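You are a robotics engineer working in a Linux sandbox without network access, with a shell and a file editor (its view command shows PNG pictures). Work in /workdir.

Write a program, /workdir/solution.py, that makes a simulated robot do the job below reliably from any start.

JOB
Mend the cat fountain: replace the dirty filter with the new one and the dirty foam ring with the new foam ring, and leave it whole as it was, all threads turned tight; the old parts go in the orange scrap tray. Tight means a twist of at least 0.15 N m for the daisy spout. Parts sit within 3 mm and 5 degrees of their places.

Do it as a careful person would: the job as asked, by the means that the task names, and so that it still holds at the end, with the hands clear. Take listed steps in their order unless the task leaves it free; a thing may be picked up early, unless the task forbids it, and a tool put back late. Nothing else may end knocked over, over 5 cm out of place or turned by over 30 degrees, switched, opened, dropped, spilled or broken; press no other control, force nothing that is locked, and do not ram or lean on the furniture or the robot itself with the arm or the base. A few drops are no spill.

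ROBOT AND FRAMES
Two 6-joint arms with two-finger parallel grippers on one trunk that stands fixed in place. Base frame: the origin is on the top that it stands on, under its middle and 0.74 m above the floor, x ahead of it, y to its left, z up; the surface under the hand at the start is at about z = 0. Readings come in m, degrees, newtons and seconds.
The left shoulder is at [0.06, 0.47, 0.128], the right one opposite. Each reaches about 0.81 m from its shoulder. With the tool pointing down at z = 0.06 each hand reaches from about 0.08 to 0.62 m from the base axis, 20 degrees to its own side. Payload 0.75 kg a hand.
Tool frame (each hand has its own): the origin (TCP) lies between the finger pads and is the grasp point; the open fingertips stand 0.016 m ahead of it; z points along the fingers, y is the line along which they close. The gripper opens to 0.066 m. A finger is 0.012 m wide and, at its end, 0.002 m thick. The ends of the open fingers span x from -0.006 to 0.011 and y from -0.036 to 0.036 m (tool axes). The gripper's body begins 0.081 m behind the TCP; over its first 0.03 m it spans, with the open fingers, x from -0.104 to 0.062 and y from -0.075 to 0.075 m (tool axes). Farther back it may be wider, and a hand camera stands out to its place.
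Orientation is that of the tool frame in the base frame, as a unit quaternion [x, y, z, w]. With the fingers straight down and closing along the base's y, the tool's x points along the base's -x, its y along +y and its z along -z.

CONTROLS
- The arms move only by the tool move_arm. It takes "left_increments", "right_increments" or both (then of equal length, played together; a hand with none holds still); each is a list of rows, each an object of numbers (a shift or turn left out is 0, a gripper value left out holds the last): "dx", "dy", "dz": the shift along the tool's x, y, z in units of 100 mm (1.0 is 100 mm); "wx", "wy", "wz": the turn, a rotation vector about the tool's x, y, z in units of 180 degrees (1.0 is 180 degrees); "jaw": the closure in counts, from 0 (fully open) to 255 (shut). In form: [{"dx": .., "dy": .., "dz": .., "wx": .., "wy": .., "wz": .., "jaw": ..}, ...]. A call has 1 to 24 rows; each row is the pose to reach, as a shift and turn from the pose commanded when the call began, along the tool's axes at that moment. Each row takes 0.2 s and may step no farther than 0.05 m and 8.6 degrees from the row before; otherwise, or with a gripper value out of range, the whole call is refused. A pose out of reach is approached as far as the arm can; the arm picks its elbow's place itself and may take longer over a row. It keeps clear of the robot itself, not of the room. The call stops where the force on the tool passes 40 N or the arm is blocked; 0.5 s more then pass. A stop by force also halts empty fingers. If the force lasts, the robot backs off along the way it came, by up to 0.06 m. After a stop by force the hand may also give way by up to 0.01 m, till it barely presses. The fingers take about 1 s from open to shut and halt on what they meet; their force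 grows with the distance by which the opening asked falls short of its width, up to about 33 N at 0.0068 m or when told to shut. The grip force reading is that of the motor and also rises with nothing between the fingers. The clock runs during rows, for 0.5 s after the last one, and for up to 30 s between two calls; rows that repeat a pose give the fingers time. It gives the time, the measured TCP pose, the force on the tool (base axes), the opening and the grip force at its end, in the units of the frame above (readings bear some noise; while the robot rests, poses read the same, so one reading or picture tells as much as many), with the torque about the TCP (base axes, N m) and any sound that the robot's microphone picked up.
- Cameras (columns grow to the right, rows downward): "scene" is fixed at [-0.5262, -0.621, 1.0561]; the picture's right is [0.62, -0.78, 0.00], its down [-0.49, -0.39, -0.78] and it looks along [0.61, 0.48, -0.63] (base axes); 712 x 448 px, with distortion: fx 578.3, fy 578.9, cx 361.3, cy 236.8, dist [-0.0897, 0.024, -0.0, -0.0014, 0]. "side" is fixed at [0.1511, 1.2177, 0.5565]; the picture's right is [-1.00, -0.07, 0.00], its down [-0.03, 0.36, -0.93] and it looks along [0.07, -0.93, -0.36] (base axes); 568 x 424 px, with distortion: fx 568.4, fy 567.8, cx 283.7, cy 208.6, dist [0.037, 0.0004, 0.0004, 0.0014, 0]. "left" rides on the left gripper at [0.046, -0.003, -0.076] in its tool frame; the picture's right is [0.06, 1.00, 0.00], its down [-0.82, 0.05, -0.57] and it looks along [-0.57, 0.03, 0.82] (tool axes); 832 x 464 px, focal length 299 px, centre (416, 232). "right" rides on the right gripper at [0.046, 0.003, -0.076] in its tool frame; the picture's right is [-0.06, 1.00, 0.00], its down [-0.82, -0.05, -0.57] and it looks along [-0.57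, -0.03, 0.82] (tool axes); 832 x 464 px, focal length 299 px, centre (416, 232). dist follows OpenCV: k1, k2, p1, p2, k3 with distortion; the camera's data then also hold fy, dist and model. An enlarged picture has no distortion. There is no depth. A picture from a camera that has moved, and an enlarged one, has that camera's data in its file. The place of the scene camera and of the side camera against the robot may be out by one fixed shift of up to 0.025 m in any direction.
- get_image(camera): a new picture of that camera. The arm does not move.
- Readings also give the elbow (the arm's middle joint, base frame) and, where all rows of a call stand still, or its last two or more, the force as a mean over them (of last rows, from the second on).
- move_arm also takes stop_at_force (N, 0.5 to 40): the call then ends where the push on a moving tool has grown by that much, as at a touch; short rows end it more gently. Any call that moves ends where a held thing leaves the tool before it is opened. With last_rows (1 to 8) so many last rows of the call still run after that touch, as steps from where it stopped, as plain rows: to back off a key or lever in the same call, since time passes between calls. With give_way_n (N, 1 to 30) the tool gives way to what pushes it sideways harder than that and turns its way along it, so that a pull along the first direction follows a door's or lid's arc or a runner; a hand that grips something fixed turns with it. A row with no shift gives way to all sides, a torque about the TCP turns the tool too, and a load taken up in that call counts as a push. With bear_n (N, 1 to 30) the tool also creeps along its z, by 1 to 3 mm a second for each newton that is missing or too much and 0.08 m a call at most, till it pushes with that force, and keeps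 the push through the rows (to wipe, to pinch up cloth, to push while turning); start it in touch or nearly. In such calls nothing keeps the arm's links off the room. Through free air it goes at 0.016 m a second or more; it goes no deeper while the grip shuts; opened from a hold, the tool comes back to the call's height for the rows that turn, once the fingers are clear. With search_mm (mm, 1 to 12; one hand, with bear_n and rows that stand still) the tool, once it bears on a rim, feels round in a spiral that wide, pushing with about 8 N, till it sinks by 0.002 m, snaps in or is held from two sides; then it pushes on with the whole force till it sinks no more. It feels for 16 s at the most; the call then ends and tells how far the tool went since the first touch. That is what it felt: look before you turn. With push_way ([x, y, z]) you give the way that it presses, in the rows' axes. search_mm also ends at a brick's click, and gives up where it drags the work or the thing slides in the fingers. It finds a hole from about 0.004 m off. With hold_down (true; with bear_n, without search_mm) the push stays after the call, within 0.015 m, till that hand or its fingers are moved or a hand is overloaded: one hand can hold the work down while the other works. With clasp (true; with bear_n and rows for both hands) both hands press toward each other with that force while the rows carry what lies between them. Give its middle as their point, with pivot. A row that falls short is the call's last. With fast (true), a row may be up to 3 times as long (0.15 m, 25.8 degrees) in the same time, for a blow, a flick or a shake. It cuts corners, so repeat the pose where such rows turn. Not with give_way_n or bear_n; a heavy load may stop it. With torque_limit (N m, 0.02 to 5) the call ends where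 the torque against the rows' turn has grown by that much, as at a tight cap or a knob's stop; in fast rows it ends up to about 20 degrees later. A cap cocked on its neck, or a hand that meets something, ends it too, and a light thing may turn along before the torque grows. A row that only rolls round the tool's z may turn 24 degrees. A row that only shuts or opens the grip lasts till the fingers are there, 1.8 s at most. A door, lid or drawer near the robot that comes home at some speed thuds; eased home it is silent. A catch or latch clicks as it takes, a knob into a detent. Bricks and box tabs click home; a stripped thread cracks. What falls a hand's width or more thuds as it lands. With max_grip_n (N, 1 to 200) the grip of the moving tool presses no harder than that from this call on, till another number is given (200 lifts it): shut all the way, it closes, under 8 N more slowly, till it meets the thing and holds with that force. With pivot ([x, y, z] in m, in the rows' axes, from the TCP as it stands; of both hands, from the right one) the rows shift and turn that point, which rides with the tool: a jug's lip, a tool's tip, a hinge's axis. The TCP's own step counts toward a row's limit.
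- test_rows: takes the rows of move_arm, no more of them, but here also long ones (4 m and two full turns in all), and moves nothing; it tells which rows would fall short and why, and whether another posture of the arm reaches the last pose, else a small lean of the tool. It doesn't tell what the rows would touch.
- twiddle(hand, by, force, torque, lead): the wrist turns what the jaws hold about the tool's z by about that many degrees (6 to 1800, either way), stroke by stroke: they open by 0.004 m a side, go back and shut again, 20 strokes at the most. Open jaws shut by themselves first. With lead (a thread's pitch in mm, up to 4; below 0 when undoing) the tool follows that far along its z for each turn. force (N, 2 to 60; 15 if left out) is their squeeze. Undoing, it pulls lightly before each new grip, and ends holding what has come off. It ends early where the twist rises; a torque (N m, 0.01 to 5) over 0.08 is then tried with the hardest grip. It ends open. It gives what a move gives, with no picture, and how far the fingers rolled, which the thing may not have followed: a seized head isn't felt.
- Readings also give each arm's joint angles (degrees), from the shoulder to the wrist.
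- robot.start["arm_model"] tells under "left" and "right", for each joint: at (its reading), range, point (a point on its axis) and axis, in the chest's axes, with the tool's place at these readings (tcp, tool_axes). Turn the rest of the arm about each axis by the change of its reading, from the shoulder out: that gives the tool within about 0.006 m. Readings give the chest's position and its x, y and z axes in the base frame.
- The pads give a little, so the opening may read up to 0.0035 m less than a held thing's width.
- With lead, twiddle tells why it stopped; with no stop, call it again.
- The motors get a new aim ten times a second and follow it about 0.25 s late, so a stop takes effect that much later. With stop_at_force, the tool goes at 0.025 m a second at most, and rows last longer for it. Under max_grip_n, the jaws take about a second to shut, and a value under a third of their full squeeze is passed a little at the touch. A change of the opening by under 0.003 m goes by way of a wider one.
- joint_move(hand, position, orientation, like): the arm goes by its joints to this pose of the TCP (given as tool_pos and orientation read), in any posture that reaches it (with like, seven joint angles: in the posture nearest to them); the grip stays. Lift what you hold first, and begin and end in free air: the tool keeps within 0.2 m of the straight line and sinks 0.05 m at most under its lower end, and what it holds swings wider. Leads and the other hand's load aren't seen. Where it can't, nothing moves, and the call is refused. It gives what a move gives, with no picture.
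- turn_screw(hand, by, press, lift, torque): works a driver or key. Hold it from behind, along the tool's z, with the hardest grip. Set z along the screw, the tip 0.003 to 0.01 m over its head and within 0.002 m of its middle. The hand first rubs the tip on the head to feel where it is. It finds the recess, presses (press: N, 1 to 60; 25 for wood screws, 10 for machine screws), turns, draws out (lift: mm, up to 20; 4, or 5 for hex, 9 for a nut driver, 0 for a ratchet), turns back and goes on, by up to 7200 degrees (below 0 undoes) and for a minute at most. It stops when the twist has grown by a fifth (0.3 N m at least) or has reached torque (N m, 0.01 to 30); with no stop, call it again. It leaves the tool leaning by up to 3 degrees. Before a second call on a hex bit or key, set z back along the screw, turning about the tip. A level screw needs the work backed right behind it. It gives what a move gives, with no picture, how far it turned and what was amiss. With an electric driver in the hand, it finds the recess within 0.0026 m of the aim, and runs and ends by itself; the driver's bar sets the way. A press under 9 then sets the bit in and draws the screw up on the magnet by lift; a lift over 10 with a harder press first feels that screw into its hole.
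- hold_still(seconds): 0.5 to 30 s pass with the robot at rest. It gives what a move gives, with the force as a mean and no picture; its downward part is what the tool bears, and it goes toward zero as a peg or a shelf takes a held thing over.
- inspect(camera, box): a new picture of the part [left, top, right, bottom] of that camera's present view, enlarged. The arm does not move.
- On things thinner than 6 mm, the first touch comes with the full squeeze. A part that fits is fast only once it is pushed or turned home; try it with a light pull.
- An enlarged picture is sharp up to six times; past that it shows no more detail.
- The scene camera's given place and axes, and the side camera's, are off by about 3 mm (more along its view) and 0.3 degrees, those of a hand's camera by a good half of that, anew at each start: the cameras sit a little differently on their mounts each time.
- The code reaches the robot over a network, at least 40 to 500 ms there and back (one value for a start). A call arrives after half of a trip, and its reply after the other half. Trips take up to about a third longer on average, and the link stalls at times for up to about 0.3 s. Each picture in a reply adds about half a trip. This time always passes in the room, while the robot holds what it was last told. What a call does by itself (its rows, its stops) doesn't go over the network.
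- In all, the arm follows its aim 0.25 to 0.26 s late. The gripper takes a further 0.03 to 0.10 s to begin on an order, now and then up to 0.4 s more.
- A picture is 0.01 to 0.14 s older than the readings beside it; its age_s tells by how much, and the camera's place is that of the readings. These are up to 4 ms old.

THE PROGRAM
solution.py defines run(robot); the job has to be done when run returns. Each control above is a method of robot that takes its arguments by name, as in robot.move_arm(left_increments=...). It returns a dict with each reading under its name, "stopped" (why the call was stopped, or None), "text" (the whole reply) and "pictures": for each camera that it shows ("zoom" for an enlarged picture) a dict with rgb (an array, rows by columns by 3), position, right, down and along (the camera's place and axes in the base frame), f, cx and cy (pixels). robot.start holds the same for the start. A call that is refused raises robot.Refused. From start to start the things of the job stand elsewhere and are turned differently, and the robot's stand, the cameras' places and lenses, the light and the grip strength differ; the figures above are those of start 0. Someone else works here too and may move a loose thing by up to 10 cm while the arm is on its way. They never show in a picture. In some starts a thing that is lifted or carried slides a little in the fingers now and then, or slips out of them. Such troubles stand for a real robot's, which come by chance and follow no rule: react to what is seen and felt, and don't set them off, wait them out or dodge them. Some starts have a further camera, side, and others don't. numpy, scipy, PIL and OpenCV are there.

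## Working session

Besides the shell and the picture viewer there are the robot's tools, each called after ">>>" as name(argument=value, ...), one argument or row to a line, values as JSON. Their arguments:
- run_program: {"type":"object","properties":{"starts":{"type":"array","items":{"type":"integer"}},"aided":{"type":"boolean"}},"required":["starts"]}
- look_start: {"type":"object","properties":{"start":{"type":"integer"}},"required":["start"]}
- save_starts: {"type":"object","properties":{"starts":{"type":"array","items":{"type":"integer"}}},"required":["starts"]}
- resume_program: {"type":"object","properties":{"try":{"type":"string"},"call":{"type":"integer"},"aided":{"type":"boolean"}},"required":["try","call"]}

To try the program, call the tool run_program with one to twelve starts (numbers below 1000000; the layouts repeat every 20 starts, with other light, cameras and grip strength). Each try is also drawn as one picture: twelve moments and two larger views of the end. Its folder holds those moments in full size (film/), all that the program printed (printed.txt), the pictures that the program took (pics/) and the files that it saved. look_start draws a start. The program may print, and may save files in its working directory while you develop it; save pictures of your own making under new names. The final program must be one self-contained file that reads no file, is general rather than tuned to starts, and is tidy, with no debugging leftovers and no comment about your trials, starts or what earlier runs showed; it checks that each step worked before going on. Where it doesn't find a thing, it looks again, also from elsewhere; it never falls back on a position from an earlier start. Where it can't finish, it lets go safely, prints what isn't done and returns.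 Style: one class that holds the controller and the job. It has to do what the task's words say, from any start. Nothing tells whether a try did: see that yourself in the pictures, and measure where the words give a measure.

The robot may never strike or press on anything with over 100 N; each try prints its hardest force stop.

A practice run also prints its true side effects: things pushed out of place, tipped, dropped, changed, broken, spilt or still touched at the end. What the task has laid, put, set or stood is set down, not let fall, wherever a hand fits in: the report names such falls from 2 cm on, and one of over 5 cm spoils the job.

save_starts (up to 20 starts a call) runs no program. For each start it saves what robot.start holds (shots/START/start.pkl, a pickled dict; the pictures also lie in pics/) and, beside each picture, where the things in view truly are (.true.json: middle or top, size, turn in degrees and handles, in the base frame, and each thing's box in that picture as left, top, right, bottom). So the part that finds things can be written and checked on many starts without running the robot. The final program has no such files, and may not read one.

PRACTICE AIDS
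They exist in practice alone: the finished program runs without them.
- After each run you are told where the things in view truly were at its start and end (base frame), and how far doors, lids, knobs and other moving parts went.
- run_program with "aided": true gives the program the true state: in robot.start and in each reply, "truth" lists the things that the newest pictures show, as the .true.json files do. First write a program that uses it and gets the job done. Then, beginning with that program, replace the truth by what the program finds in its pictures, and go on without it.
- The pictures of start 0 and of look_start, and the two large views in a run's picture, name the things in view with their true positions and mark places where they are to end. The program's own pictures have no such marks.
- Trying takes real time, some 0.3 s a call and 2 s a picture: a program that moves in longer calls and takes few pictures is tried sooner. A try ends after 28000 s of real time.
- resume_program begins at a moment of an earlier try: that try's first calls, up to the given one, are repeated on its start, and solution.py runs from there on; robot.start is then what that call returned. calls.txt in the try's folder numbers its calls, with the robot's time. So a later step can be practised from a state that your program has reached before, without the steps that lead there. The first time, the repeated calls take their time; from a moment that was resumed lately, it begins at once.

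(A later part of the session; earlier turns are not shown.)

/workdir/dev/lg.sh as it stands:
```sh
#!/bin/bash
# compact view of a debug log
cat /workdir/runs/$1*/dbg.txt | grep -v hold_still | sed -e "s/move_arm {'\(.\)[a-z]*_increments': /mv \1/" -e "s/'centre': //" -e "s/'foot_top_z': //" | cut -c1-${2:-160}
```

```bash
cd /workdir && n=$(grep -n '^#508 ' /tmp/a.txt | cut -d: -f1); tail -n +$n /tmp/a.txt | grep -v '^#.*look' | cut -c1-150 | sed -n '1,12p;28,150p'
```

```text
  ~ see True bowl [181.5  91.1   0. ] lean 0.0 err [-3.5 -1.9  0. ] true tilt 0 yaw -63.0
  fit new foam ring 2 1 ('sup 0.86 n 170 like 0.91', [88.5, 79.5, 61.4], '5.7')
  ~ see True new foam ring [88.5 79.5 61.4] lean 5.7 err [-1.5 -0.5  2.4] true tilt 6 yaw -97.0
#509 t=926 mv l2} p [ 88.8  80.3 134.3] tilt [ 7.4 -8.7] yaw -84 F [0.5, 13.0, -3.1] Mz -0.02 gap 65.9 0.0 
> steady_bowl left t=926
  easiest left bowl [182.  91. 100.] yaw -90 z [ 0.  0. -1.] crowd 0.00
#514 t=930 mv l2, 'max_grip_n': 200} p [ 87.7  79.9 135. ] tilt [ 7.4 -8.7] yaw -84 F [-0.4, 9.6, -1.8] Mz -0.06 gap 30.0 0.0 
#515 t=933 mv l13} p [180.6  90.9 134.9] tilt [-0.   0.2] yaw -90 F [-0.5, -0.4, -4.1] Mz -0.01 gap 30.0 0.0 
#516 t=934 mv l2} p [180.7  91.6 128. ] tilt [-0.   0.3] yaw -90 F [0.1, -1.4, 5.5] Mz 0.0 gap 30.0 0.0 
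#517 t=935 mv l2} p [180.9  92.1 118.2] tilt [0.  0.1] yaw -90 F [0.0, -2.3, 4.6] Mz -0.03 gap 30.0 0.1 
#518 t=937 mv l2} p [182.1  91.3 111.3] tilt [-0.   0.2] yaw -90 F [-0.1, -2.6, 5.3] Mz -0.01 gap 30.0 0.0 
#519 t=938 mv l2} p [182.5  90.7 104.6] tilt [-0.1  0.1] yaw -90 F [0.9, -2.1, 4.7] Mz -0.04 gap 30.0 0.1 
#541 t=991 mv l2, 'max_grip_n': 200} p [ 85.5  77.8 134.8] tilt [ 7.  -9.2] yaw -83 F [0.6, 11.2, -3.8] Mz -0.05 gap 30.2 0.0 
#542 t=994 mv l13} p [181.   90.6 135.4] tilt [ 0.1 -0.1] yaw -90 F [-1.3, 3.3, -6.0] Mz -0.05 gap 30.2 0.2 
#543 t=995 mv l2} p [181.3  90.2 127.9] tilt [ 0.1 -0.4] yaw -90 F [0.6, -2.6, 5.1] Mz 0.01 gap 30.2 0.0 
#544 t=997 mv l2} p [180.9  89.9 120.4] tilt [ 0.1 -0.1] yaw -90 F [0.4, -2.5, 5.4] Mz 0.02 gap 30.2 0.0 
#545 t=998 mv l2} p [181.   91.1 112.2] tilt [ 0.1 -0.1] yaw -90 F [0.1, -1.8, 5.1] Mz 0.05 gap 30.2 0.0 
#546 t=999 mv l2} p [182.   90.8 103.7] tilt [ 0.1 -0.1] yaw -90 F [0.6, -2.2, 5.3] Mz 0.01 gap 30.2 0.0 
#547 t=1000 mv l1} p [181.8  90.5  99.4] tilt [-0.1  0.2] yaw -90 F [1.5, -1.3, 4.6] Mz 0.02 gap 30.2 0.1 
  glide True [ 0.2 -0.4 -0.6]
#548 t=1003 mv l2, 'max_grip_n': 8} p [181.   91.3  97.8] tilt [-0.3  0.4] yaw -90 F [1.0, -1.3, 5.6] Mz 0.04 gap 11.2 5.8 
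#550 t=1035 mv l2, 'max_grip_n': 200} p [180.6  91.1  97.7] tilt [-0.2  0.3] yaw -90 F [-1.6, 4.3, 0.7] Mz 0.01 gap 30.5 0.1 
#551 t=1037 mv l2} p [180.7  91.5 139.5] tilt [-0.  -0.3] yaw -90 F [0.8, 0.7, -7.0] Mz -0.04 gap 30.5 0.1 
#552 t=1038 mv l2, 'max_grip_n': 200} p [180.1  90.6 140.9] tilt [-0.2 -0.6] yaw -90 F [-0.2, -0.2, -5.5] Mz 0.0 gap 66.2 0.0 
  easiest left new foam ring [86. 83. 79.] yaw -263 z [ 0.14 -0.19 -0.97] crowd 1.26
#554 t=1045 mv l24} p [ 98.9  84.4 140.3] tilt [ 7.5 -9.6] yaw -240 F [1.1, -13.0, 1.6] Mz 0.09 gap 66.2 0.1 
#555 t=1046 mv l5} p [ 85.7  84.4 138.4] tilt [  8.  -11.4] yaw -263 F [0.3, -11.1, -0.9] Mz 0.02 gap 66.2 0.0 
#559 t=1050 mv l1} p [ 56.   81.2 132.5] tilt [  8.  -10.6] yaw -263 F [2.3, 11.0, -4.0] Mz -0.04 gap 66.2 0.1 
  ~ see True bowl [181.5  90.5   0. ] lean 0.0 err [-3.5 -2.5  0. ] true tilt 0 yaw -63.0
  fit new foam ring 2 1 ('sup 0.89 n 176 like 0.95', [88.3, 79.9, 63.8], '7.4')
  ~ see True new foam ring [88.3 79.9 63.8] lean 7.4 err [-1.7 -1.1  2.8] true tilt 7 yaw -98.0
#562 t=1053 mv l2} p [ 86.3  84.8 138.3] tilt [  8.2 -11. ] yaw -263 F [-0.6, -13.3, 2.6] Mz 0.07 gap 66.2 0.1 
> steady_bowl left t=1053
  easiest left bowl [181.  91. 100.] yaw -90 z [ 0.  0. -1.] crowd 0.00
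#567 t=1056 mv l2, 'max_grip_n': 200} p [ 86.7  85.3 137.9] tilt [  8.1 -11.2] yaw -263 F [0.6, -13.3, 1.9] Mz 0.05 gap 30.0 0.1 
#568 t=1062 mv l24} p [168.9  89.2 135.5] tilt [ 1.5 -1. ] yaw -113 F [-4.3, 9.5, -2.0] Mz -0.06 gap 30.0 0.0 
#569 t=1065 mv l12} p [180.7  90.2 134.7] tilt [-0.2 -0.2] yaw -90 F [0.3, -2.3, -2.2] Mz 0.01 gap 30.0 0.0 
#570 t=1066 mv l2} p [181.   90.8 126.7] tilt [ 0.1 -0.1] yaw -90 F [-0.4, 0.6, 3.4] Mz -0.03 gap 30.0 0.0 
#571 t=1068 mv l2} p [181.2  90.4 120.9] tilt [-0.1  0.1] yaw -90 F [0.9, -1.8, 5.8] Mz 0.01 gap 30.0 0.0 
#572 t=1069 mv l2} p [181.   90.8 109.5] tilt [-0.1 -0.1] yaw -90 F [-1.0, 1.9, 3.4] Mz 0.01 gap 30.0 0.1 
#573 t=1070 mv l2} p [181.2  90.6 104.6] tilt [-0.1  0.1] yaw -90 F [0.4, -1.7, 4.8] Mz 0.02 gap 30.0 0.0 
#574 t=1071 mv l1} p [181.6  90.2 100.5] tilt [0.1 0. ] yaw -90 F [1.3, -2.6, 5.1] Mz 0.02 gap 30.0 0.1 
  glide True [ 0.1 -0.3  0.5]
#575 t=1074 mv l2, 'max_grip_n': 8} p [181.1  90.5  97.7] tilt [ 0.1 -0. ] yaw -90 F [0.6, -0.1, 5.1] Mz 0.05 gap 11.2 9.2 
#577 t=1106 mv l2, 'max_grip_n': 200} p [181.   90.4  97.4] tilt [0.2 0.1] yaw -90 F [1.3, -4.4, 4.8] Mz 0.03 gap 30.3 0.0 
#578 t=1108 mv l2} p [180.5  90.4 138.7] tilt [ 0.4 -0.6] yaw -90 F [1.2, -0.3, -7.3] Mz 0.01 gap 30.3 0.0 
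#579 t=1109 mv l2, 'max_grip_n': 200} p [180.2  90.3 140. ] tilt [ 0.6 -0.6] yaw -90 F [2.2, -2.8, -6.1] Mz -0.01 gap 65.9 0.2 
  easiest left new foam ring [86. 84. 80.] yaw -263 z [ 0.14 -0.19 -0.97] crowd 1.15
#581 t=1115 mv l24} p [ 98.9  84.3 140.5] tilt [  8.2 -10.1] yaw -240 F [0.6, -13.2, 1.6] Mz 0.1 gap 65.9 0.0 
#582 t=1117 mv l5} p [ 85.3  84.5 138.7] tilt [  8.4 -11.7] yaw -263 F [0.6, -13.0, 0.7] Mz 0.13 gap 65.9 0.3 
#586 t=1120 mv l1} p [ 57.9  81.  133.9] tilt [  8.6 -10.8] yaw -263 F [1.3, 11.3, -4.0] Mz -0.05 gap 65.9 0.0 
  ~ see True bowl [222.3 124.6   0. ] lean 0.0 err [-2.7 -3.4  0. ] true tilt 0 yaw -63.0
  fit new foam ring 2 1 None
  fit new foam ring 2 2 ('sup 0.74 n 179 like 0.99', [29.2, 61.5, -0.5], '0.3')
  ~ see True new foam ring [29.2 61.5 -0.5] lean 0.3 err [-3.8  0.5 -0.5] true tilt 180 yaw -92.0
#589 t=1124 mv l1} p [ 86.2  84.  138.1] tilt [  8.8 -11.6] yaw -263 F [-1.1, -12.0, 2.2] Mz 0.05 gap 65.9 0.1 
  easiest left new foam ring [30. 65. 21.] yaw 71 z [-0.06 -0.16 -0.98] crowd 3.80
#657 t=1153 mv l24} p [ 62.6  77.4 134.7] tilt [ 13.9 -12.6] yaw -118 F [2.5, 10.9, -3.0] Mz -0.06 gap 65.9 0.1 
#658 t=1158 mv l24} p [ 37.8  67.  137.7] tilt [ 2.4 -3.8] yaw 30 F [-1.5, -14.2, 2.2] Mz -0.05 gap 65.9 0.1 
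#659 t=1161 mv l8} p [ 31.6  65.5 138. ] tilt [ -3.1 -10. ] yaw 70 F [-2.4, -11.8, 1.3] Mz -0.09 gap 65.9 0.0 
  fit new foam ring 1 1 ('sup 0.80 n 97 like 0.99', [29.3, 61.5, -0.4], '0.4')
  ~ see True new foam ring [29.3 61.5 -0.4] lean 0.4 err [-3.7  0.5 -0.4] true tilt 180 yaw -92.0
#662 t=1164 mv l1} p [ 30.6  66.1 134. ] tilt [-3.1 -9.3] yaw 71 F [0.9, 11.5, -3.9] Mz 0.05 gap 65.9 0.0 
#663 t=1165 mv l2, 'max_grip_n': 200} p [ 30.7  65.6 133.3] tilt [-3.1 -9.2] yaw 71 F [1.2, 11.6, -2.3] Mz -0.03 gap 65.9 0.0 
#664 t=1169 mv l14} p [33.7 66.7 46.3] tilt [-2.9 -9. ] yaw 71 F [1.3, 0.1, -1.3] Mz 0.01 gap 65.9 0.1 
#665 t=1171 mv l8} p [30.4 64.6 47.9] tilt [-3.2 -9.6] yaw 70 F [-0.1, -6.7, -2.0] Mz -0.02 gap 65.9 0.1 
  fit new foam ring 2 1 ('sup 0.76 n 252 like 0.99', [29.3, 61.8, -0.5], '0.4')
  ~ see True new foam ring [29.3 61.8 -0.5] lean 0.4 err [-3.7  0.8 -0.5] true tilt 180 yaw -92.0
#668 t=1175 mv l2} p [30.3 64.3 39.7] tilt [-3.1 -9.4] yaw 70 F [-0.9, -1.0, 5.4] Mz -0.02 gap 65.9 0.0 
#669 t=1176 mv l2} p [31.3 64.6 32.4] tilt [-3.  -9.5] yaw 71 F [-0.4, -2.8, 5.2] Mz -0.07 gap 65.9 0.0 
#670 t=1177 mv l2} p [31.4 65.7 24.2] tilt [-3.4 -9.7] yaw 71 F [-1.3, -2.9, 5.9] Mz -0.05 gap 65.9 0.0 
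#671 t=1178 mv l1} p [30.9 62.4 21.1] tilt [-3.4 -9.5] yaw 71 F [1.6, 12.1, -0.5] Mz 0.04 gap 65.9 0.0 
  glide True [ 0.4 -3.   0.4]
#672 t=1180 mv l2, 'max_grip_n': 15} p [29.7 60.8 21.2] tilt [-3.4 -9.9] yaw 71 F [0.9, 2.8, 3.3] Mz 0.01 gap 49.8 13.0 
#673 t=1181 mv l8} p [29.5 61.6 21.7] tilt [-3.4 -9.5] yaw 71 F [0.5, 1.4, -0.3] Mz 0.05 gap 49.8 12.7 {'left hand out of reach, approached as far as 
@ TROUBLE in pick #673 Trouble('the left hand met something (the end of its reach)')
@ RETRY
> set_down left t=1181
  easiest left new foam ring [411. 249.  22.] yaw -39 z [-0.13  0.11 -0.99] crowd 0.00
#674 t=1182 mv l8} p [29.6 61.2 21.8] tilt [-3.3 -9.6] yaw 71 F [-0.4, -0.4, -0.5] Mz 0.01 gap 49.8 13.0 {'left hand out of reach, approached as far a
@ TROUBLE in set_down #674 Trouble('the left hand met something (the end of its reach)')
@ RETRY
> set_down left t=1182
  easiest left new foam ring [411. 249.  22.] yaw -39 z [-0.13  0.11 -0.99] crowd 0.00
#675 t=1184 mv l8} p [29.5 61.1 21.8] tilt [-3.3 -9.6] yaw 71 F [0.2, -1.0, -0.4] Mz 0.01 gap 49.8 13.4 {'left hand out of reach, approached as far as
@ TROUBLE in set_down #675 Trouble('the left hand met something (the end of its reach)')
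@ RETRY
> set_down left t=1184
  easiest left new foam ring [411. 249.  22.] yaw -39 z [-0.13  0.11 -0.99] crowd 0.00
#676 t=1185 mv l8} p [29.5 61.1 21.8] tilt [-3.3 -9.6] yaw 71 F [-0.2, -1.7, 0.3] Mz 0.04 gap 49.8 12.9 {'left hand out of reach, approached as far as
@ TROUBLE in set_down #676 Trouble('the left hand met something (the end of its reach)')
@ RETRY
> set_down left t=1185
  easiest left new foam ring [411. 249.  22.] yaw -39 z [-0.13  0.11 -0.99] crowd 0.00
#677 t=1186 mv l8} p [29.5 61.1 21.8] tilt [-3.3 -9.6] yaw 71 F [-0.8, -0.9, 0.1] Mz 0.01 gap 49.8 13.1 {'left hand out of reach, approached as far as
@ TROUBLE in set_down #677 Trouble('the left hand met something (the end of its reach)')
@ RETRY
> set_down left t=1186
  easiest left new foam ring [411. 249.  22.] yaw -39 z [-0.13  0.11 -0.99] crowd 0.00
#678 t=1187 mv l8} p [29.5 61.1 21.8] tilt [-3.3 -9.6] yaw 71 F [1.1, -1.4, -0.6] Mz 0.02 gap 49.8 13.5 {'left hand out of reach, approached as far as
@ TROUBLE in set_down #678 Trouble('the left hand met something (the end of its reach)')
@ RETRY
> set_down left t=1187
  easiest left new foam ring [411. 249.  22.] yaw -39 z [-0.13  0.11 -0.99] crowd 0.00
#679 t=1188 mv l8} p [29.7 61.  21.8] tilt [-3.3 -9.8] yaw 71 F [0.1, 0.6, -0.5] Mz 0.05 gap 49.8 13.1 {'left hand out of reach, approached as far as 
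@ TROUBLE in set_down #679 Trouble('the left hand met something (the end of its reach)')
@ RETRY
> set_down left t=1188
  easiest left new foam ring [411. 249.  22.] yaw -39 z [-0.13  0.11 -0.99] crowd 0.00
#680 t=1189 mv l8} p [29.7 61.  21.8] tilt [-3.3 -9.8] yaw 71 F [0.0, 0.3, -0.5] Mz 0.03 gap 49.8 13.7 {'left hand out of reach, approached as far as 
@ TROUBLE in set_down #680 Trouble('the left hand met something (the end of its reach)')
@ FAILED Traceback (most recent call last):
  File "solution.py", line 1804, in run
    try: s.attempt(step,*args)
         ~~~~~~~~~^^^^^^^^^^^^
  File "solution.py", line 1197, in attempt
    self.free_hands()
    ~~~~~~~~~~~~~~~^^
  File "/workdir/dev/dbg.py", line 96, in free_hands
    import traceback; log('@ RETRY'); Base.free_hands(s)
                                      ~~~~~~~~~~~~~~~^^^
  File "solution.py", line 1185, in free_hands
    self.set_down(hand, self.choose_spot(name, [hand]))
    ~~~~~~~~~~~~~^^^^^^^^^^^^^^^^^^^^^^^^^^^^^^^^^^^^^^
  File "/workdir/dev/dbg.py", line 100, in w
    try: return _f(s,*a,**k)
                ~~^^^^^^^^^^
  File "solution.py", line 964, in set_down
    self.travel(hand, *self.carrying_pose(hand, foot, yaw))
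    ~~~~~~~~~~~^^^^^^^^^^^^^^^^^^^^^^^^^^^^^^^^^^^^^^^^^^^^
  File "solution.py", line 1500, in travel
    self.rise(hand)
    ~~~~~~~~~^^^^^^
  File "solution.py", line 1495, in rise
    self.move(hand, clear, tool, step=0.02)
```

```bash
cd /workdir && grep '^#673' runs/046_start428/dbg.txt | cut -c100-700; dev/lg.sh 046_start469 170 > /tmp/b.txt; grep -n '^@' /tmp/b.txt | cut -c1-120; n=$(grep -n '^@ STEP 10' /tmp/b.txt | cut -d: -f1); tail -n +$n /tmp/b.txt | grep -v '^#' | head -90
```

```text
 -0.3] Mz 0.05 gap 49.8 12.7 {'left hand out of reach, approached as far as the arm can': "row 1 (row 1: the arm would meet the robot's body; short by 0.019 m and 2.0 degrees)"}
1:@ STEP 0 look over the table #0 t=0 cpu=0 14:30
126:@ STEP 1 take off the daisy spout #69 t=108 cpu=10 14:32
253:@ STEP 2 take off the drinking dish #178 t=300 cpu=12 14:36
318:@ STEP 3 take off the cage #224 t=369 cpu=14 14:37
385:@ STEP 4 find the new parts #273 t=440 cpu=15 14:38
400:@ STEP 5 scrap the dirty filter #283 t=456 cpu=17 14:39
474:@ STEP 6 scrap the dirty foam ring #337 t=538 cpu=19 14:40
550:@ STEP 7 clear the bowl #394 t=623 cpu=22 14:41
579:@ LOOSE new filter #416
636:@ STEP 8 put on the new foam ring #454 t=706 cpu=23 14:43
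669:@ LOOSE new foam ring #482
751:@ STEP 9 put on the new filter #545 t=830 cpu=27 14:44
825:@ STEP 10 put on the cage #598 t=902 cpu=29 14:46
1057:@ TROUBLE in slip_on #783 Trouble('the cage does not go on')
1058:@ RETRY
1327:@ TROUBLE in slip_on #995 Trouble('the cage does not go on')
1328:@ RETRY
1541:@ STEP 11 put on the drinking dish #1159 t=1634 cpu=41 14:58
1618:@ STEP 12 put on the daisy spout #1215 t=1715 cpu=42 14:59
1750:@ RETRY
1754:@ DONE 1948.8 44.65185909
@ STEP 10 put on the cage #598 t=902 cpu=29 14:46
> pick left cage t=902
> approach left cage t=902
  easiest left cage [282.  78.  48.] yaw -180 z [ 0.  0. -1.] crowd 0.77
  fit cage 1 1 ('sup 0.81 n 209 like 0.76', [281.5, 78.1, -2.9], '0.5')
  ~ see True cage [281.5  78.1  -2.9] lean 0.5 err [-4.5  0.1 -2.9] true tilt 0 yaw -66.0
  fit cage 2 1 ('sup 0.69 n 384 like 0.71', [280.6, 78.3, -2.7], '1.0')
  ~ see True cage [280.6  78.3  -2.7] lean 1.0 err [-5.4  0.3 -2.7] true tilt 0 yaw -66.0
  glide True [-1.1 -0.6  0. ]
  fit cage 1 5 ('sup 0.63 n 122 like 0.99', [280.0, 77.8, 113.9], '1.8')
  ~ held cage [280.   77.8 113.9] lean 1.8 err [-5.   0.8 -2.1] true tilt 0 yaw -66.0
  in_hand [ 0.7 -1.1 47.4] [1.4 0.5]
> slip_on left t=936
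  easiest left cage [143. 184.  82.] yaw -180 z [ 0.02 -0.01 -1.  ] crowd 3.56
  fit cage 1 5 ('sup 0.80 n 121 like 0.97', [144.0, 182.7, 109.1], '2.1')
  ~ held cage [144.  182.7 109.1] lean 2.1 err [-5.  -1.3  0.1] true tilt 2 yaw -66.0
  in_hand [ 0.8 -0.8 47.3] [-0.2 -0.4]
  ~ see True bowl [144.4 184.6   0. ] lean 0.0 err [-5.6 -1.4  0. ] true tilt 0 yaw -65.0
  glide False [-0.   1.  21.8]
  LOWER 15.8
  glide True [-0.3 -1.1  0. ]
  fit cage 1 5 ('sup 0.79 n 120 like 0.96', [144.1, 180.9, 109.8], '1.0')
  ~ held cage [144.1 180.9 109.8] lean 1.0 err [-5.9 -1.1 -0.2] true tilt 1 yaw -66.0
  in_hand [ 0.4 -0.9 46.8] [ 0.4 -0.5]
  ~ see True bowl [144.8 184.3   0. ] lean 0.0 err [-5.2 -1.7  0. ] true tilt 0 yaw -65.0
  glide False [ 0.5  0.2 22.6]
  LOWER 16.6
  glide True [-0.7 -0.6  1.2]
  fit cage 1 5 ('sup 0.77 n 120 like 0.97', [144.5, 182.7, 110.4], '0.6')
  ~ held cage [144.5 182.7 110.4] lean 0.6 err [-6.5 -1.3 -0.6] true tilt 1 yaw -66.0
  in_hand [ 0.2 -0.9 46.9] [ 0.8 -0.3]
  ~ see True bowl [145.4 183.7   0. ] lean 0.0 err [-4.6 -1.3  0. ] true tilt 0 yaw -65.0
  glide False [ 0.4  0.6 22.1]
  LOWER 16.1
  glide True [-0.1  0.2 -0.3]
  fit cage 1 5 ('sup 0.81 n 120 like 0.99', [145.2, 182.9, 108.6], '0.3')
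  ~ held cage [145.2 182.9 108.6] lean 0.3 err [-5.8 -1.1 -0.4] true tilt 0 yaw -66.0
  in_hand [ 0.3 -1.  47.1] [ 0.6 -0.2]
  ~ see True bowl [145.6 183.6   0. ] lean 0.0 err [-4.4 -1.4  0. ] true tilt 0 yaw -65.0
  glide False [ 0.8 -0.2 37. ]
  LOWER 31.0
  glide True [ 0.4  0.5 -0. ]
  fit cage 1 5 ('sup 0.65 n 121 like 0.94', [147.2, 181.1, 111.0], '1.0')
  ~ held cage [147.2 181.1 111. ] lean 1.0 err [-4.8 -1.9  1. ] true tilt 0 yaw -66.0
  in_hand [ 0.9 -0.7 46. ] [ 1.3 -0.9]
  ~ see True bowl [145.5 183.3   0. ] lean 0.0 err [-4.5 -1.7  0. ] true tilt 0 yaw -65.0
  glide False [-0.1  0.3 36.5]
  LOWER 30.5
  glide True [-0.3  0.5  0.7]
  fit cage 1 5 ('sup 0.80 n 121 like 0.97', [144.2, 181.1, 109.4], '0.6')
  ~ held cage [144.2 181.1 109.4] lean 0.6 err [-5.8 -0.9 -0.6] true tilt 1 yaw -67.0
  in_hand [ 0.1 -1.  47.2] [ 0.9 -0.2]
  ~ see True bowl [145.3 183.3   0. ] lean 0.0 err [-4.7 -1.7  0. ] true tilt 0 yaw -65.0
  glide False [ 0.7 -0.2 37.1]
  LOWER 31.1
  glide True [-0.3 -0.2  0.7]
@ TROUBLE in slip_on #783 Trouble('the cage does not go on')
@ RETRY
> set_down left t=1141
  easiest left cage [289.  79.  47.] yaw -180 z [ 0.02  0.   -1.  ] crowd 1.28
  fit cage 1 5 ('sup 0.62 n 122 like 0.97', [288.0, 75.4, 113.2], '1.5')
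  ~ held cage [288.   75.4 113.2] lean 1.5 err [-5.   1.4 -1.8] true tilt 0 yaw -72.0
  in_hand [-0.1 -1.2 47.3] [2.3 0.6]
  glide False [ 1.5 -0.3  4.6]
  LOWER -1.4
> release left t=1167
  glide True [-0.8  0.3  0.5]
  fit cage 1 1 ('sup 0.78 n 211 like 0.83', [291.0, 78.2, -2.5], '0.5')
  ~ see True cage [291.   78.2  -2.5] lean 0.5 err [-5.   0.2 -2.5] true tilt 0 yaw -73.0
> search bowl t=1177
  ~ see True bowl [145.4 184.1   0. ] lean 0.0 err [-4.6 -0.9  0. ] true tilt 0 yaw -65.0
> pick left cage t=1183
> approach left cage t=1183
  easiest left cage [291.  78.  47.] yaw -179 z [ 0.  0. -1.] crowd 1.63
  fit cage 1 1 ('sup 0.82 n 209 like 0.79', [290.8, 78.4, -3.0], '0.7')
  ~ see True cage [290.8  78.4  -3. ] lean 0.7 err [-5.2  0.4 -3. ] true tilt 0 yaw -73.0
  fit cage 2 1 ('sup 0.75 n 386 like 0.74', [290.4, 78.7, -2.4], '1.0')
  ~ see True cage [290.4  78.7  -2.4] lean 1.0 err [-5.6  0.7 -2.4] true tilt 0 yaw -73.0
  glide True [0.6 0.5 0.9]
  fit cage 1 5 ('sup 0.61 n 118 like 0.90', [290.9, 78.2, 114.5], '1.2')
  ~ held cage [290.9  78.2 114.5] lean 1.2 err [-4.1  0.2 -1.5] true tilt 0 yaw -73.0
  in_hand [-1.2 -0.6 47.3] [ 0.9 -0.1]
> slip_on left t=1217
  easiest left cage [146. 183.  82.] yaw -179 z [ 0.02  0.   -1.  ] crowd 3.56
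  fit cage 1 5 ('sup 0.78 n 117 like 0.96', [145.0, 183.8, 105.7], '1.1')
  ~ held cage [145.  183.8 105.7] lean 1.1 err [-6.  -1.2 -0.3] true tilt 1 yaw -73.0
  in_hand [-1.2 -0.8 47.6] [-0.3 -0.3]
  ~ see True bowl [145.4 183.5   0. ] lean 0.0 err [-4.6 -1.5  0. ] true tilt 0 yaw -65.0
  glide False [-0.5  0.1 21.8]
  LOWER 15.8
```

```bash
cd /workdir && cat > dev/t40.py <<'E'
import glob,re,sys,collections
res=collections.defaultdict(list)
for f in sorted(glob.glob('runs/0[345]*_start*/dbg.txt')):
    run=f.split('/')[1]
    if int(run[:3])<int(sys.argv[1]): continue
    name=None; inslip=False; seq=collections.defaultdict(list)
    for l in open(f):
        m=re.match(r'@ STEP \d+ put on the (.*) #',l)
        if m: name=m[1]
        if l.startswith('> '): inslip=l.startswith('> slip_on')
        if inslip and 'LOWER' in l: seq[name].append(round(float(l.split()[-1])))
    for n,s in seq.items(): res[n].append((run,s))
for n,v in res.items():
    print(n,len(v),'tries:',sorted(collections.Counter(len(s) for _,s in v).items()))
    print('   ',' | '.join(f"{r[1:3]}_{r[9:]} {s}" for r,s in v if len(s)>1))
E
python dev/t40.py 36
```

```text
new foam ring 36 tries: [(1, 33), (2, 2), (4, 1)]
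    44_402 [45, -1] | 45_426 [48, -1] | 46_452 [47, 47, 46, 0]
new filter 36 tries: [(1, 36)]
    
cage 36 tries: [(1, 33), (3, 1), (11, 1), (16, 1)]
    44_403 [13, 15, -1] | 46_449 [13, 13, 26, 31, 30, 14, 31, 16, 31, 31, 1] | 46_469 [16, 17, 16, 31, 30, 31, 16, 37, 12, 13, 26, 31, 25, 31, 31, -2]
drinking dish 36 tries: [(1, 36)]
    
daisy spout 36 tries: [(1, 32), (2, 3), (3, 1)]
    41_306 [12, -2] | 41_308 [11, 12, -2] | 45_414 [13, -1] | 46_449 [12, -1]
None 7 tries: [(1, 5), (2, 2)]
    42_10 [12, 12] | 42_11 [12, -3]
```

```bash
cd /workdir && n=$(grep -n '^> slip_on left t=936' /tmp/b.txt | cut -d: -f1); tail -n +$n /tmp/b.txt | head -42 | cut -c1-130; cat dev/dbg.py
```

```text
> slip_on left t=936
  easiest left cage [143. 184.  82.] yaw -180 z [ 0.02 -0.01 -1.  ] crowd 3.56
#619 t=939 mv l8} p [142.3 186.  161.6] tilt [ 1.7 -1.4] yaw -180 F [3.8, -10.7, 2.1] Mz -0.01 gap 26.9 22.8 
#620 t=940 mv l1} p [141.5 184.9 156.6] tilt [ 1.6 -0.7] yaw -180 F [-1.5, 6.9, -1.4] Mz 0.01 gap 26.9 23.2 
#622 look left
  fit cage 1 5 ('sup 0.80 n 121 like 0.97', [144.0, 182.7, 109.1], '2.1')
  ~ held cage [144.  182.7 109.1] lean 2.1 err [-5.  -1.3  0.1] true tilt 2 yaw -66.0
  in_hand [ 0.8 -0.8 47.3] [-0.2 -0.4]
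  ~ see True bowl [144.4 184.6   0. ] lean 0.0 err [-5.6 -1.4  0. ] true tilt 0 yaw -65.0
#623 t=944 mv l8} p [142.2 185.7 152.7] tilt [-0.   0.5] yaw -180 F [-0.4, -0.5, -2.7] Mz 0.01 gap 26.9 22.9 
#624 t=947 mv l8} p [144.4 182.9 155.4] tilt [-0.2  0.2] yaw -180 F [1.3, -0.9, -0.5] Mz 0.0 gap 26.9 23.2 
#625 t=949 mv l8} p [143.6 183.8 152.4] tilt [-0.2  0.5] yaw -180 F [1.5, -3.9, 1.1] Mz -0.05 gap 26.9 22.8 
#626 t=950 mv l1} p [144.  182.2 148.5] tilt [-0.3  0.6] yaw -180 F [-0.5, -1.8, 5.5] Mz 0.03 gap 26.9 22.3 
#627 t=951 mv l1} p [143.7 183.2 148. ] tilt [-0.   0.2] yaw -180 F [3.2, -10.1, 1.4] Mz 0.01 gap 26.9 23.1 
#628 t=952 mv l1} p [143.2 184.  143. ] tilt [-0.2  0.5] yaw -180 F [-0.7, 0.0, 4.7] Mz -0.07 gap 26.9 23.1 
#629 t=953 mv l1} p [144.1 184.  139.3] tilt [-0.2  0.5] yaw -180 F [0.0, -0.8, 6.1] Mz -0.03 gap 26.9 22.6 
#630 t=954 mv l1} p [143.2 183.5 137.5] tilt [-0.3  0.7] yaw -180 F [0.5, 1.2, 4.7] Mz 0.04 gap 26.9 22.9 
#631 t=955 mv l1} p [144.4 183.5 136. ] tilt [-0.2  0.5] yaw -180 F [1.1, -10.0, 1.3] Mz 0.0 gap 26.9 23.0 
#632 t=956 mv l1} p [144.2 182.4 131.6] tilt [-0.3  0.3] yaw -180 F [-0.8, -0.5, 5.7] Mz -0.06 gap 26.9 22.8 
#633 t=957 mv l1} p [143.7 184.  128.8] tilt [-0.4  0.6] yaw -180 F [0.2, -1.6, 5.2] Mz 0.06 gap 26.9 22.7 
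#634 t=958 mv l1} p [144.2 184.6 125.2] tilt [-0.3  0.4] yaw -180 F [0.4, -0.4, 4.5] Mz 0.06 gap 26.9 22.4 
#635 t=959 mv l1} p [143.9 183.3 122.6] tilt [-0.   0.3] yaw -180 F [0.9, -0.1, 5.8] Mz 0.02 gap 26.9 23.1 
#636 t=960 mv l1} p [143.6 183.9 121. ] tilt [-0.1  0.5] yaw -180 F [0.5, -0.4, 5.9] Mz 0.01 gap 26.9 22.8 
#637 t=961 mv l1} p [143.4 184.4 117.2] tilt [-0.3  0.4] yaw -180 F [-0.2, 0.5, 5.1] Mz 0.0 gap 26.9 23.0 
#638 t=962 mv l1} p [143.5 183.  114.2] tilt [-0.3  0.5] yaw -180 F [1.0, 0.2, 6.3] Mz 0.03 gap 26.9 22.6 
#639 t=963 mv l1} p [144.3 183.9 111.9] tilt [-0.1  0.6] yaw -180 F [-1.6, -0.4, 4.7] Mz -0.03 gap 26.9 23.0 
#640 t=964 mv l1} p [143.2 183.7 108.9] tilt [-0.2  0.7] yaw -180 F [0.5, 0.6, 4.7] Mz -0.02 gap 26.9 23.1 
#641 t=965 mv l1} p [143.1 183.8 105.3] tilt [-0.1  0.4] yaw -180 F [-2.1, 0.9, 6.1] Mz -0.01 gap 26.9 22.4 
#642 t=966 mv l1} p [143.3 184.  103.1] tilt [-0.2  0.4] yaw -180 F [-3.0, 0.2, 7.1] Mz 0.03 gap 26.9 22.9 
#643 t=967 mv l1} p [143.6 184.4  99.5] tilt [-0.4  0.4] yaw -180 F [-3.2, 0.2, 6.4] Mz 0.03 gap 26.9 22.5 
#644 t=968 mv l1} p [143.8 184.3  98.1] tilt [-0.4  0.4] yaw -180 F [-2.4, 1.8, 14.1] Mz -0.01 gap 26.9 22.9 
#645 t=969 mv l1} p [143.8 184.4  98.1] tilt [-0.4  0.4] yaw -180 F [-1.5, -0.5, 0.5] Mz -0.02 gap 26.9 22.7 
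  glide False [-0.   1.  21.8]
  LOWER 15.8
#646 t=971 mv l4} p [144.1 185.6 114.3] tilt [-0.1  0.2] yaw -180 F [1.0, -1.6, -7.6] Mz 0.0 gap 26.9 22.9 
#647 t=972 mv l3} p [144.1 185.  124.5] tilt [-0.3  0.6] yaw -180 F [-0.6, -1.7, -8.2] Mz 0.04 gap 26.9 22.9 
#648 t=974 mv l3} p [144.6 183.4 136.2] tilt [-0.2  0.3] yaw -180 F [0.8, -1.0, -8.2] Mz -0.02 gap 26.9 22.8 
#649 t=975 mv l3} p [143.5 182.3 146.3] tilt [-0.2  0.5] yaw -180 F [1.5, -1.1, -7.5] Mz -0.03 gap 26.9 22.5 
  glide True [-0.3 -1.1  0. ]
#650 t=976 mv l2} p [143.7 182.3 155.9] tilt [-0.4  0.5] yaw -180 F [-0.4, -1.2, -8.8] Mz -0.01 gap 26.9 22.8 
#652 look left
  fit cage 1 5 ('sup 0.79 n 120 like 0.96', [144.1, 180.9, 109.8], '1.0')
import pickle, sys, glob, os, copy
import numpy as np, cv2
from types import SimpleNamespace
np.set_printoptions(precision=4,suppress=True,linewidth=200)
LOG=None
def log(*a):
    global LOG
    if LOG is None: LOG=open('dbg.txt','a',buffering=1)
    print(*a,file=LOG)
def make(Base):
    class Dbg(Base):
        def __init__(s,robot,resume=None):
            s.truths={}; s.views=[]
            if resume:
                d=pickle.load(open(resume,'rb')); Base.__init__(s,SimpleNamespace(start=pickle.load(open('/workdir/shots/0/start.pkl','rb')))); s.__dict__.update(d); s.robot=robot; s.views=[]; s.parts={n:s.new_part(**f) for n,f in Base.__init__.__globals__['PARTS'].items()}
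                if 'left_tool_pos' in robot.start: s.state=robot.start
            else:
                s.ncall=0; Base.__init__(s,robot)
            s.take(robot.start)
        def take(s,r):
            for t in r.get('truth') or []: s.truths[t['name']+('' if 'centre' in t else ' top')]=t
        def call(s,control,**kw):
            r=Base.call(s,control,**kw); s.ncall+=1; s.take(r)
            h=kw.get('hand') or ('left' if 'left_increments' in kw else 'right' if 'right_increments' in kw else None)
            ex={k:v for k,v in r.items() if k not in('text','pictures','truth','time_s','taken') and not k.startswith(('left_','right_','chest','left joints','right joints')) and v is not None}
            short={k:(len(v) if k.endswith('increments') else v) for k,v in kw.items()}
            if h and control!='test_rows':
                p,R=s.pose(h); tilt=np.degrees(R[:2,2])
                log(f'#{s.ncall} t={r["time_s"]:.0f}',control,short,'p',np.round(p*1e3,1),'tilt',tilt.round(1),'yaw %.0f'%np.degrees(s.yaw(h)),'F',r[h+'_ft_force'],'Mz',r[h+'_moment'][2],'gap %.1f'%(r[h+'_finger_gap']*1e3),r[h+'_gripper_force'],ex or '')
            elif control=='hold_still' and getattr(s,'loose',None) and s.truths and kw['seconds']>1:
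                r2=s.robot.get_image(camera=s.loose[0]); s.ncall+=1; s.take(r2); b=s.truths['cat fountain']; t=s.truths[s.loose[1]]; p,R=s.pose(s.loose[0])
                log('  % bowl',b['centre'],b.get('tilt'),b.get('yaw'),'ring',t['centre'],t.get('tilt'),'in',(R.T@(t['centre']-p)*1e3).round(),'z %.1f gap %.1f'%(p[2]*1e3,s.gap(s.loose[0])*1e3),r[s.loose[0]+'_ft_force'][2])
            elif control not in('get_image','test_rows'): log(f'#{s.ncall}',control,short,ex or '')
            return r
        def send(s,h,commands,**o):
            q0=s.joints(h); r=Base.send(s,h,commands,**o); a=s.arms[h]
            pickle.dump((s.ncall,h,q0,a.command,s.joints(h),a.bias,a.play,s.state[h+'_ft_force'],s.state[h+'_moment'],len(commands),a.holds,r),open('dyn.pkl','ab')); return r
        def snapshot(s,hand):
            v=Base.snapshot(s,hand); v.n=s.ncall; v.truth=copy.deepcopy(s.truths); s.keep(v); log(f'#{s.ncall} look',hand); return v
        def fit_arm(s,h,S):
            r=Base.fit_arm(s,h,S); log('   fit',h,len(S),len(S[-1].pixels),'%.2f'%r[0],r[1]); return r
        def keep(s,v):
            os.makedirs('v',exist_ok=True); d=dict(v.__dict__); d.pop('rgb'); pickle.dump(d,open(f'v/{v.n:03d}.pkl','wb')); cv2.imwrite(f'v/{v.n:03d}.png',v.rgb[:,:,::-1],[cv2.IMWRITE_PNG_COMPRESSION,1])
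        def checkpoint(s,tag=''):
            d={k:v for k,v in s.__dict__.items() if k not in('robot','views','parts')}; d['state']={k:v for k,v in s.state.items() if k!='pictures'}; d['room']=None if s.room is None else s.room.astype(np.float32)
            pickle.dump(d,open(f'ck{s.ncall}.pkl','wb')); log('CHECKPOINT',s.ncall,tag)
        def tell(s,*names):
            for n in names:
                t=s.truths.get(n); log('   truth',n,t and {k:t[k] for k in('centre','size','yaw','tilt','foot_top_z') if k in t})
        def zoom(s,cam,point,r,tag):
            from lib0 import project
            p=s.call('get_image',camera=cam)['pictures'][cam]; u=project(p,np.array(point,float))[0]; k=p['f']*r/np.linalg.norm(point-p['position'])
            H,W=p['rgb'].shape[:2]; box=[int(max(0,u[0]-k*W/H)),int(max(0,u[1]-k)),int(min(W,u[0]+k*W/H)),int(min(H,u[1]+k))]
            z=s.call('inspect',camera=cam,box=box)['pictures']['zoom']; cv2.imwrite(f'z_{tag}.png',z['rgb'][:,:,::-1]); return z
        TN={'bowl':'cat fountain','cage':'filter cage'}
        def true(s,n):
            t=s.truths.get(s.TN.get(n,n)); return None if t is None else np.r_[t['centre'][:2],t['foot_top_z'][0]]
        def cmp(s,n,tag=''):
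            t=s.true(n); T=s.truths.get(s.TN.get(n,n),{})
            if n in s.poses: log('  ~',tag,n,(s.poses[n][0]*1e3).round(1),'lean %.1f'%np.degrees(s.lean_of(s.poses[n])),'err',None if t is None else ((s.poses[n][0]-t)*1e3).round(1),'true tilt',T.get('tilt'),'yaw',T.get('yaw'))
        def best_fit(s,views,name,guesses,reach):
            f=Base.best_fit(s,views,name,guesses,reach)
            if f or len(guesses)<5: log('  fit',name,len(views),len(guesses),f and ('sup %.2f n %d like %.2f'%(f.support,f.count,f.likeness),(f.pose[0]*1e3).round(1).tolist(),'%.1f'%np.degrees(s.lean_of(f.pose))))
            return f
        def find_dashes(s,v,level):
            f=Base.find_dashes(s,v,level)
            if s.main: log('  dashes',f and (len(f.pixels),(f.pose[0]*1e3).round(1).tolist(),'%.1f'%np.degrees(s.lean_of(f.pose))))
            return f
        def see(s,views,name,*a):
            r=Base.see(s,views,name,*a); s.cmp(name,'see %s'%r); return r
        def see_held(s,h):
            v=Base.see_held(s,h); a=s.arms[h]; s.cmp(a.holds,'held'); log('  in_hand',(a.in_hand[0]*1e3).round(1),np.degrees(a.in_hand[1][:2,2]).round(1)); return v
        def see_tray(s,views):
            r=Base.see_tray(s,views); t=s.truths.get('orange scrap tray',{}); log('  ~ tray',r,s.tray and (s.tray[0],round(np.degrees(s.angle_of(s.tray[1][:,0])))),t.get('centre'),t.get('yaw')); return r
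        def glide(s,h,place,tool,**k):
            r=Base.glide(s,h,place,tool,**k); log('  glide',r,((s.pose(h)[0]-place)*1e3).round(1)); return r
        def lower(s,*a):
            r=Base.lower(s,*a); log('  LOWER %.1f'%(r*1e3)); return r
        def easiest(s,hand,name,opening,choices):
            i=Base.easiest(s,hand,name,opening,choices); p,R=choices[i][:2]; log('  easiest',hand,name,(p*1e3).round(),'yaw %.0f'%np.degrees(s.angle_of(R[:,1])-np.pi/2),'z',R[:,2].round(2),'crowd %.2f'%s.crowding(name,s.hand_points(opening),p,R)); return i
        def ease_out(s,h,n):
            s.loose=(h,n); log('@ LOOSE',n,f'#{s.ncall}')
            try: Base.ease_out(s,h,n)
            finally: s.loose=None
        def pull(s,h):
            r=Base.pull(s,h); log('  % pull',r); return r
        def seated(s,v,n,*a):
            r=Base.seated(s,v,n,*a); log('  SEATED' if r else '@ NOT SEATED',n); return r
        def look(s,h):
            v=Base.look(s,h)
            if getattr(s,'loose',None) and s.truths:
                b=s.truths['cat fountain']; r=s.truths[s.loose[1]]; d=np.array(r['centre'])-b['centre']
                log('  % bowl',b['centre'],b.get('tilt'),b.get('yaw'),'ring',r['centre'],r.get('tilt'),r.get('yaw'),'r %.0f'%(np.hypot(*d[:2])*1e3),'tcp',(s.pose(h)[0]*1e3).round(1),'gap %.1f'%(s.gap(h)*1e3))
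            return v
        def free_hands(s):
            import traceback; log('@ RETRY'); Base.free_hands(s)
    for n in('approach','pick','set_down','slip_on','recover','steady_bowl','search','screw','unscrew','tighten','release','find_tray'):
        def w(s,*a,_n=n,_f=getattr(Base,n),**k):
            log('>',_n,*[x for x in a if isinstance(x,str)],f't={s.state["time_s"]:.0f}')
            try: return _f(s,*a,**k)
            except Exception as e:
                if not getattr(e,'told',0): log('@ TROUBLE in',_n,f'#{s.ncall}',repr(e)); e.told=1
                raise
        setattr(Dbg,n,w)
    return Dbg
```

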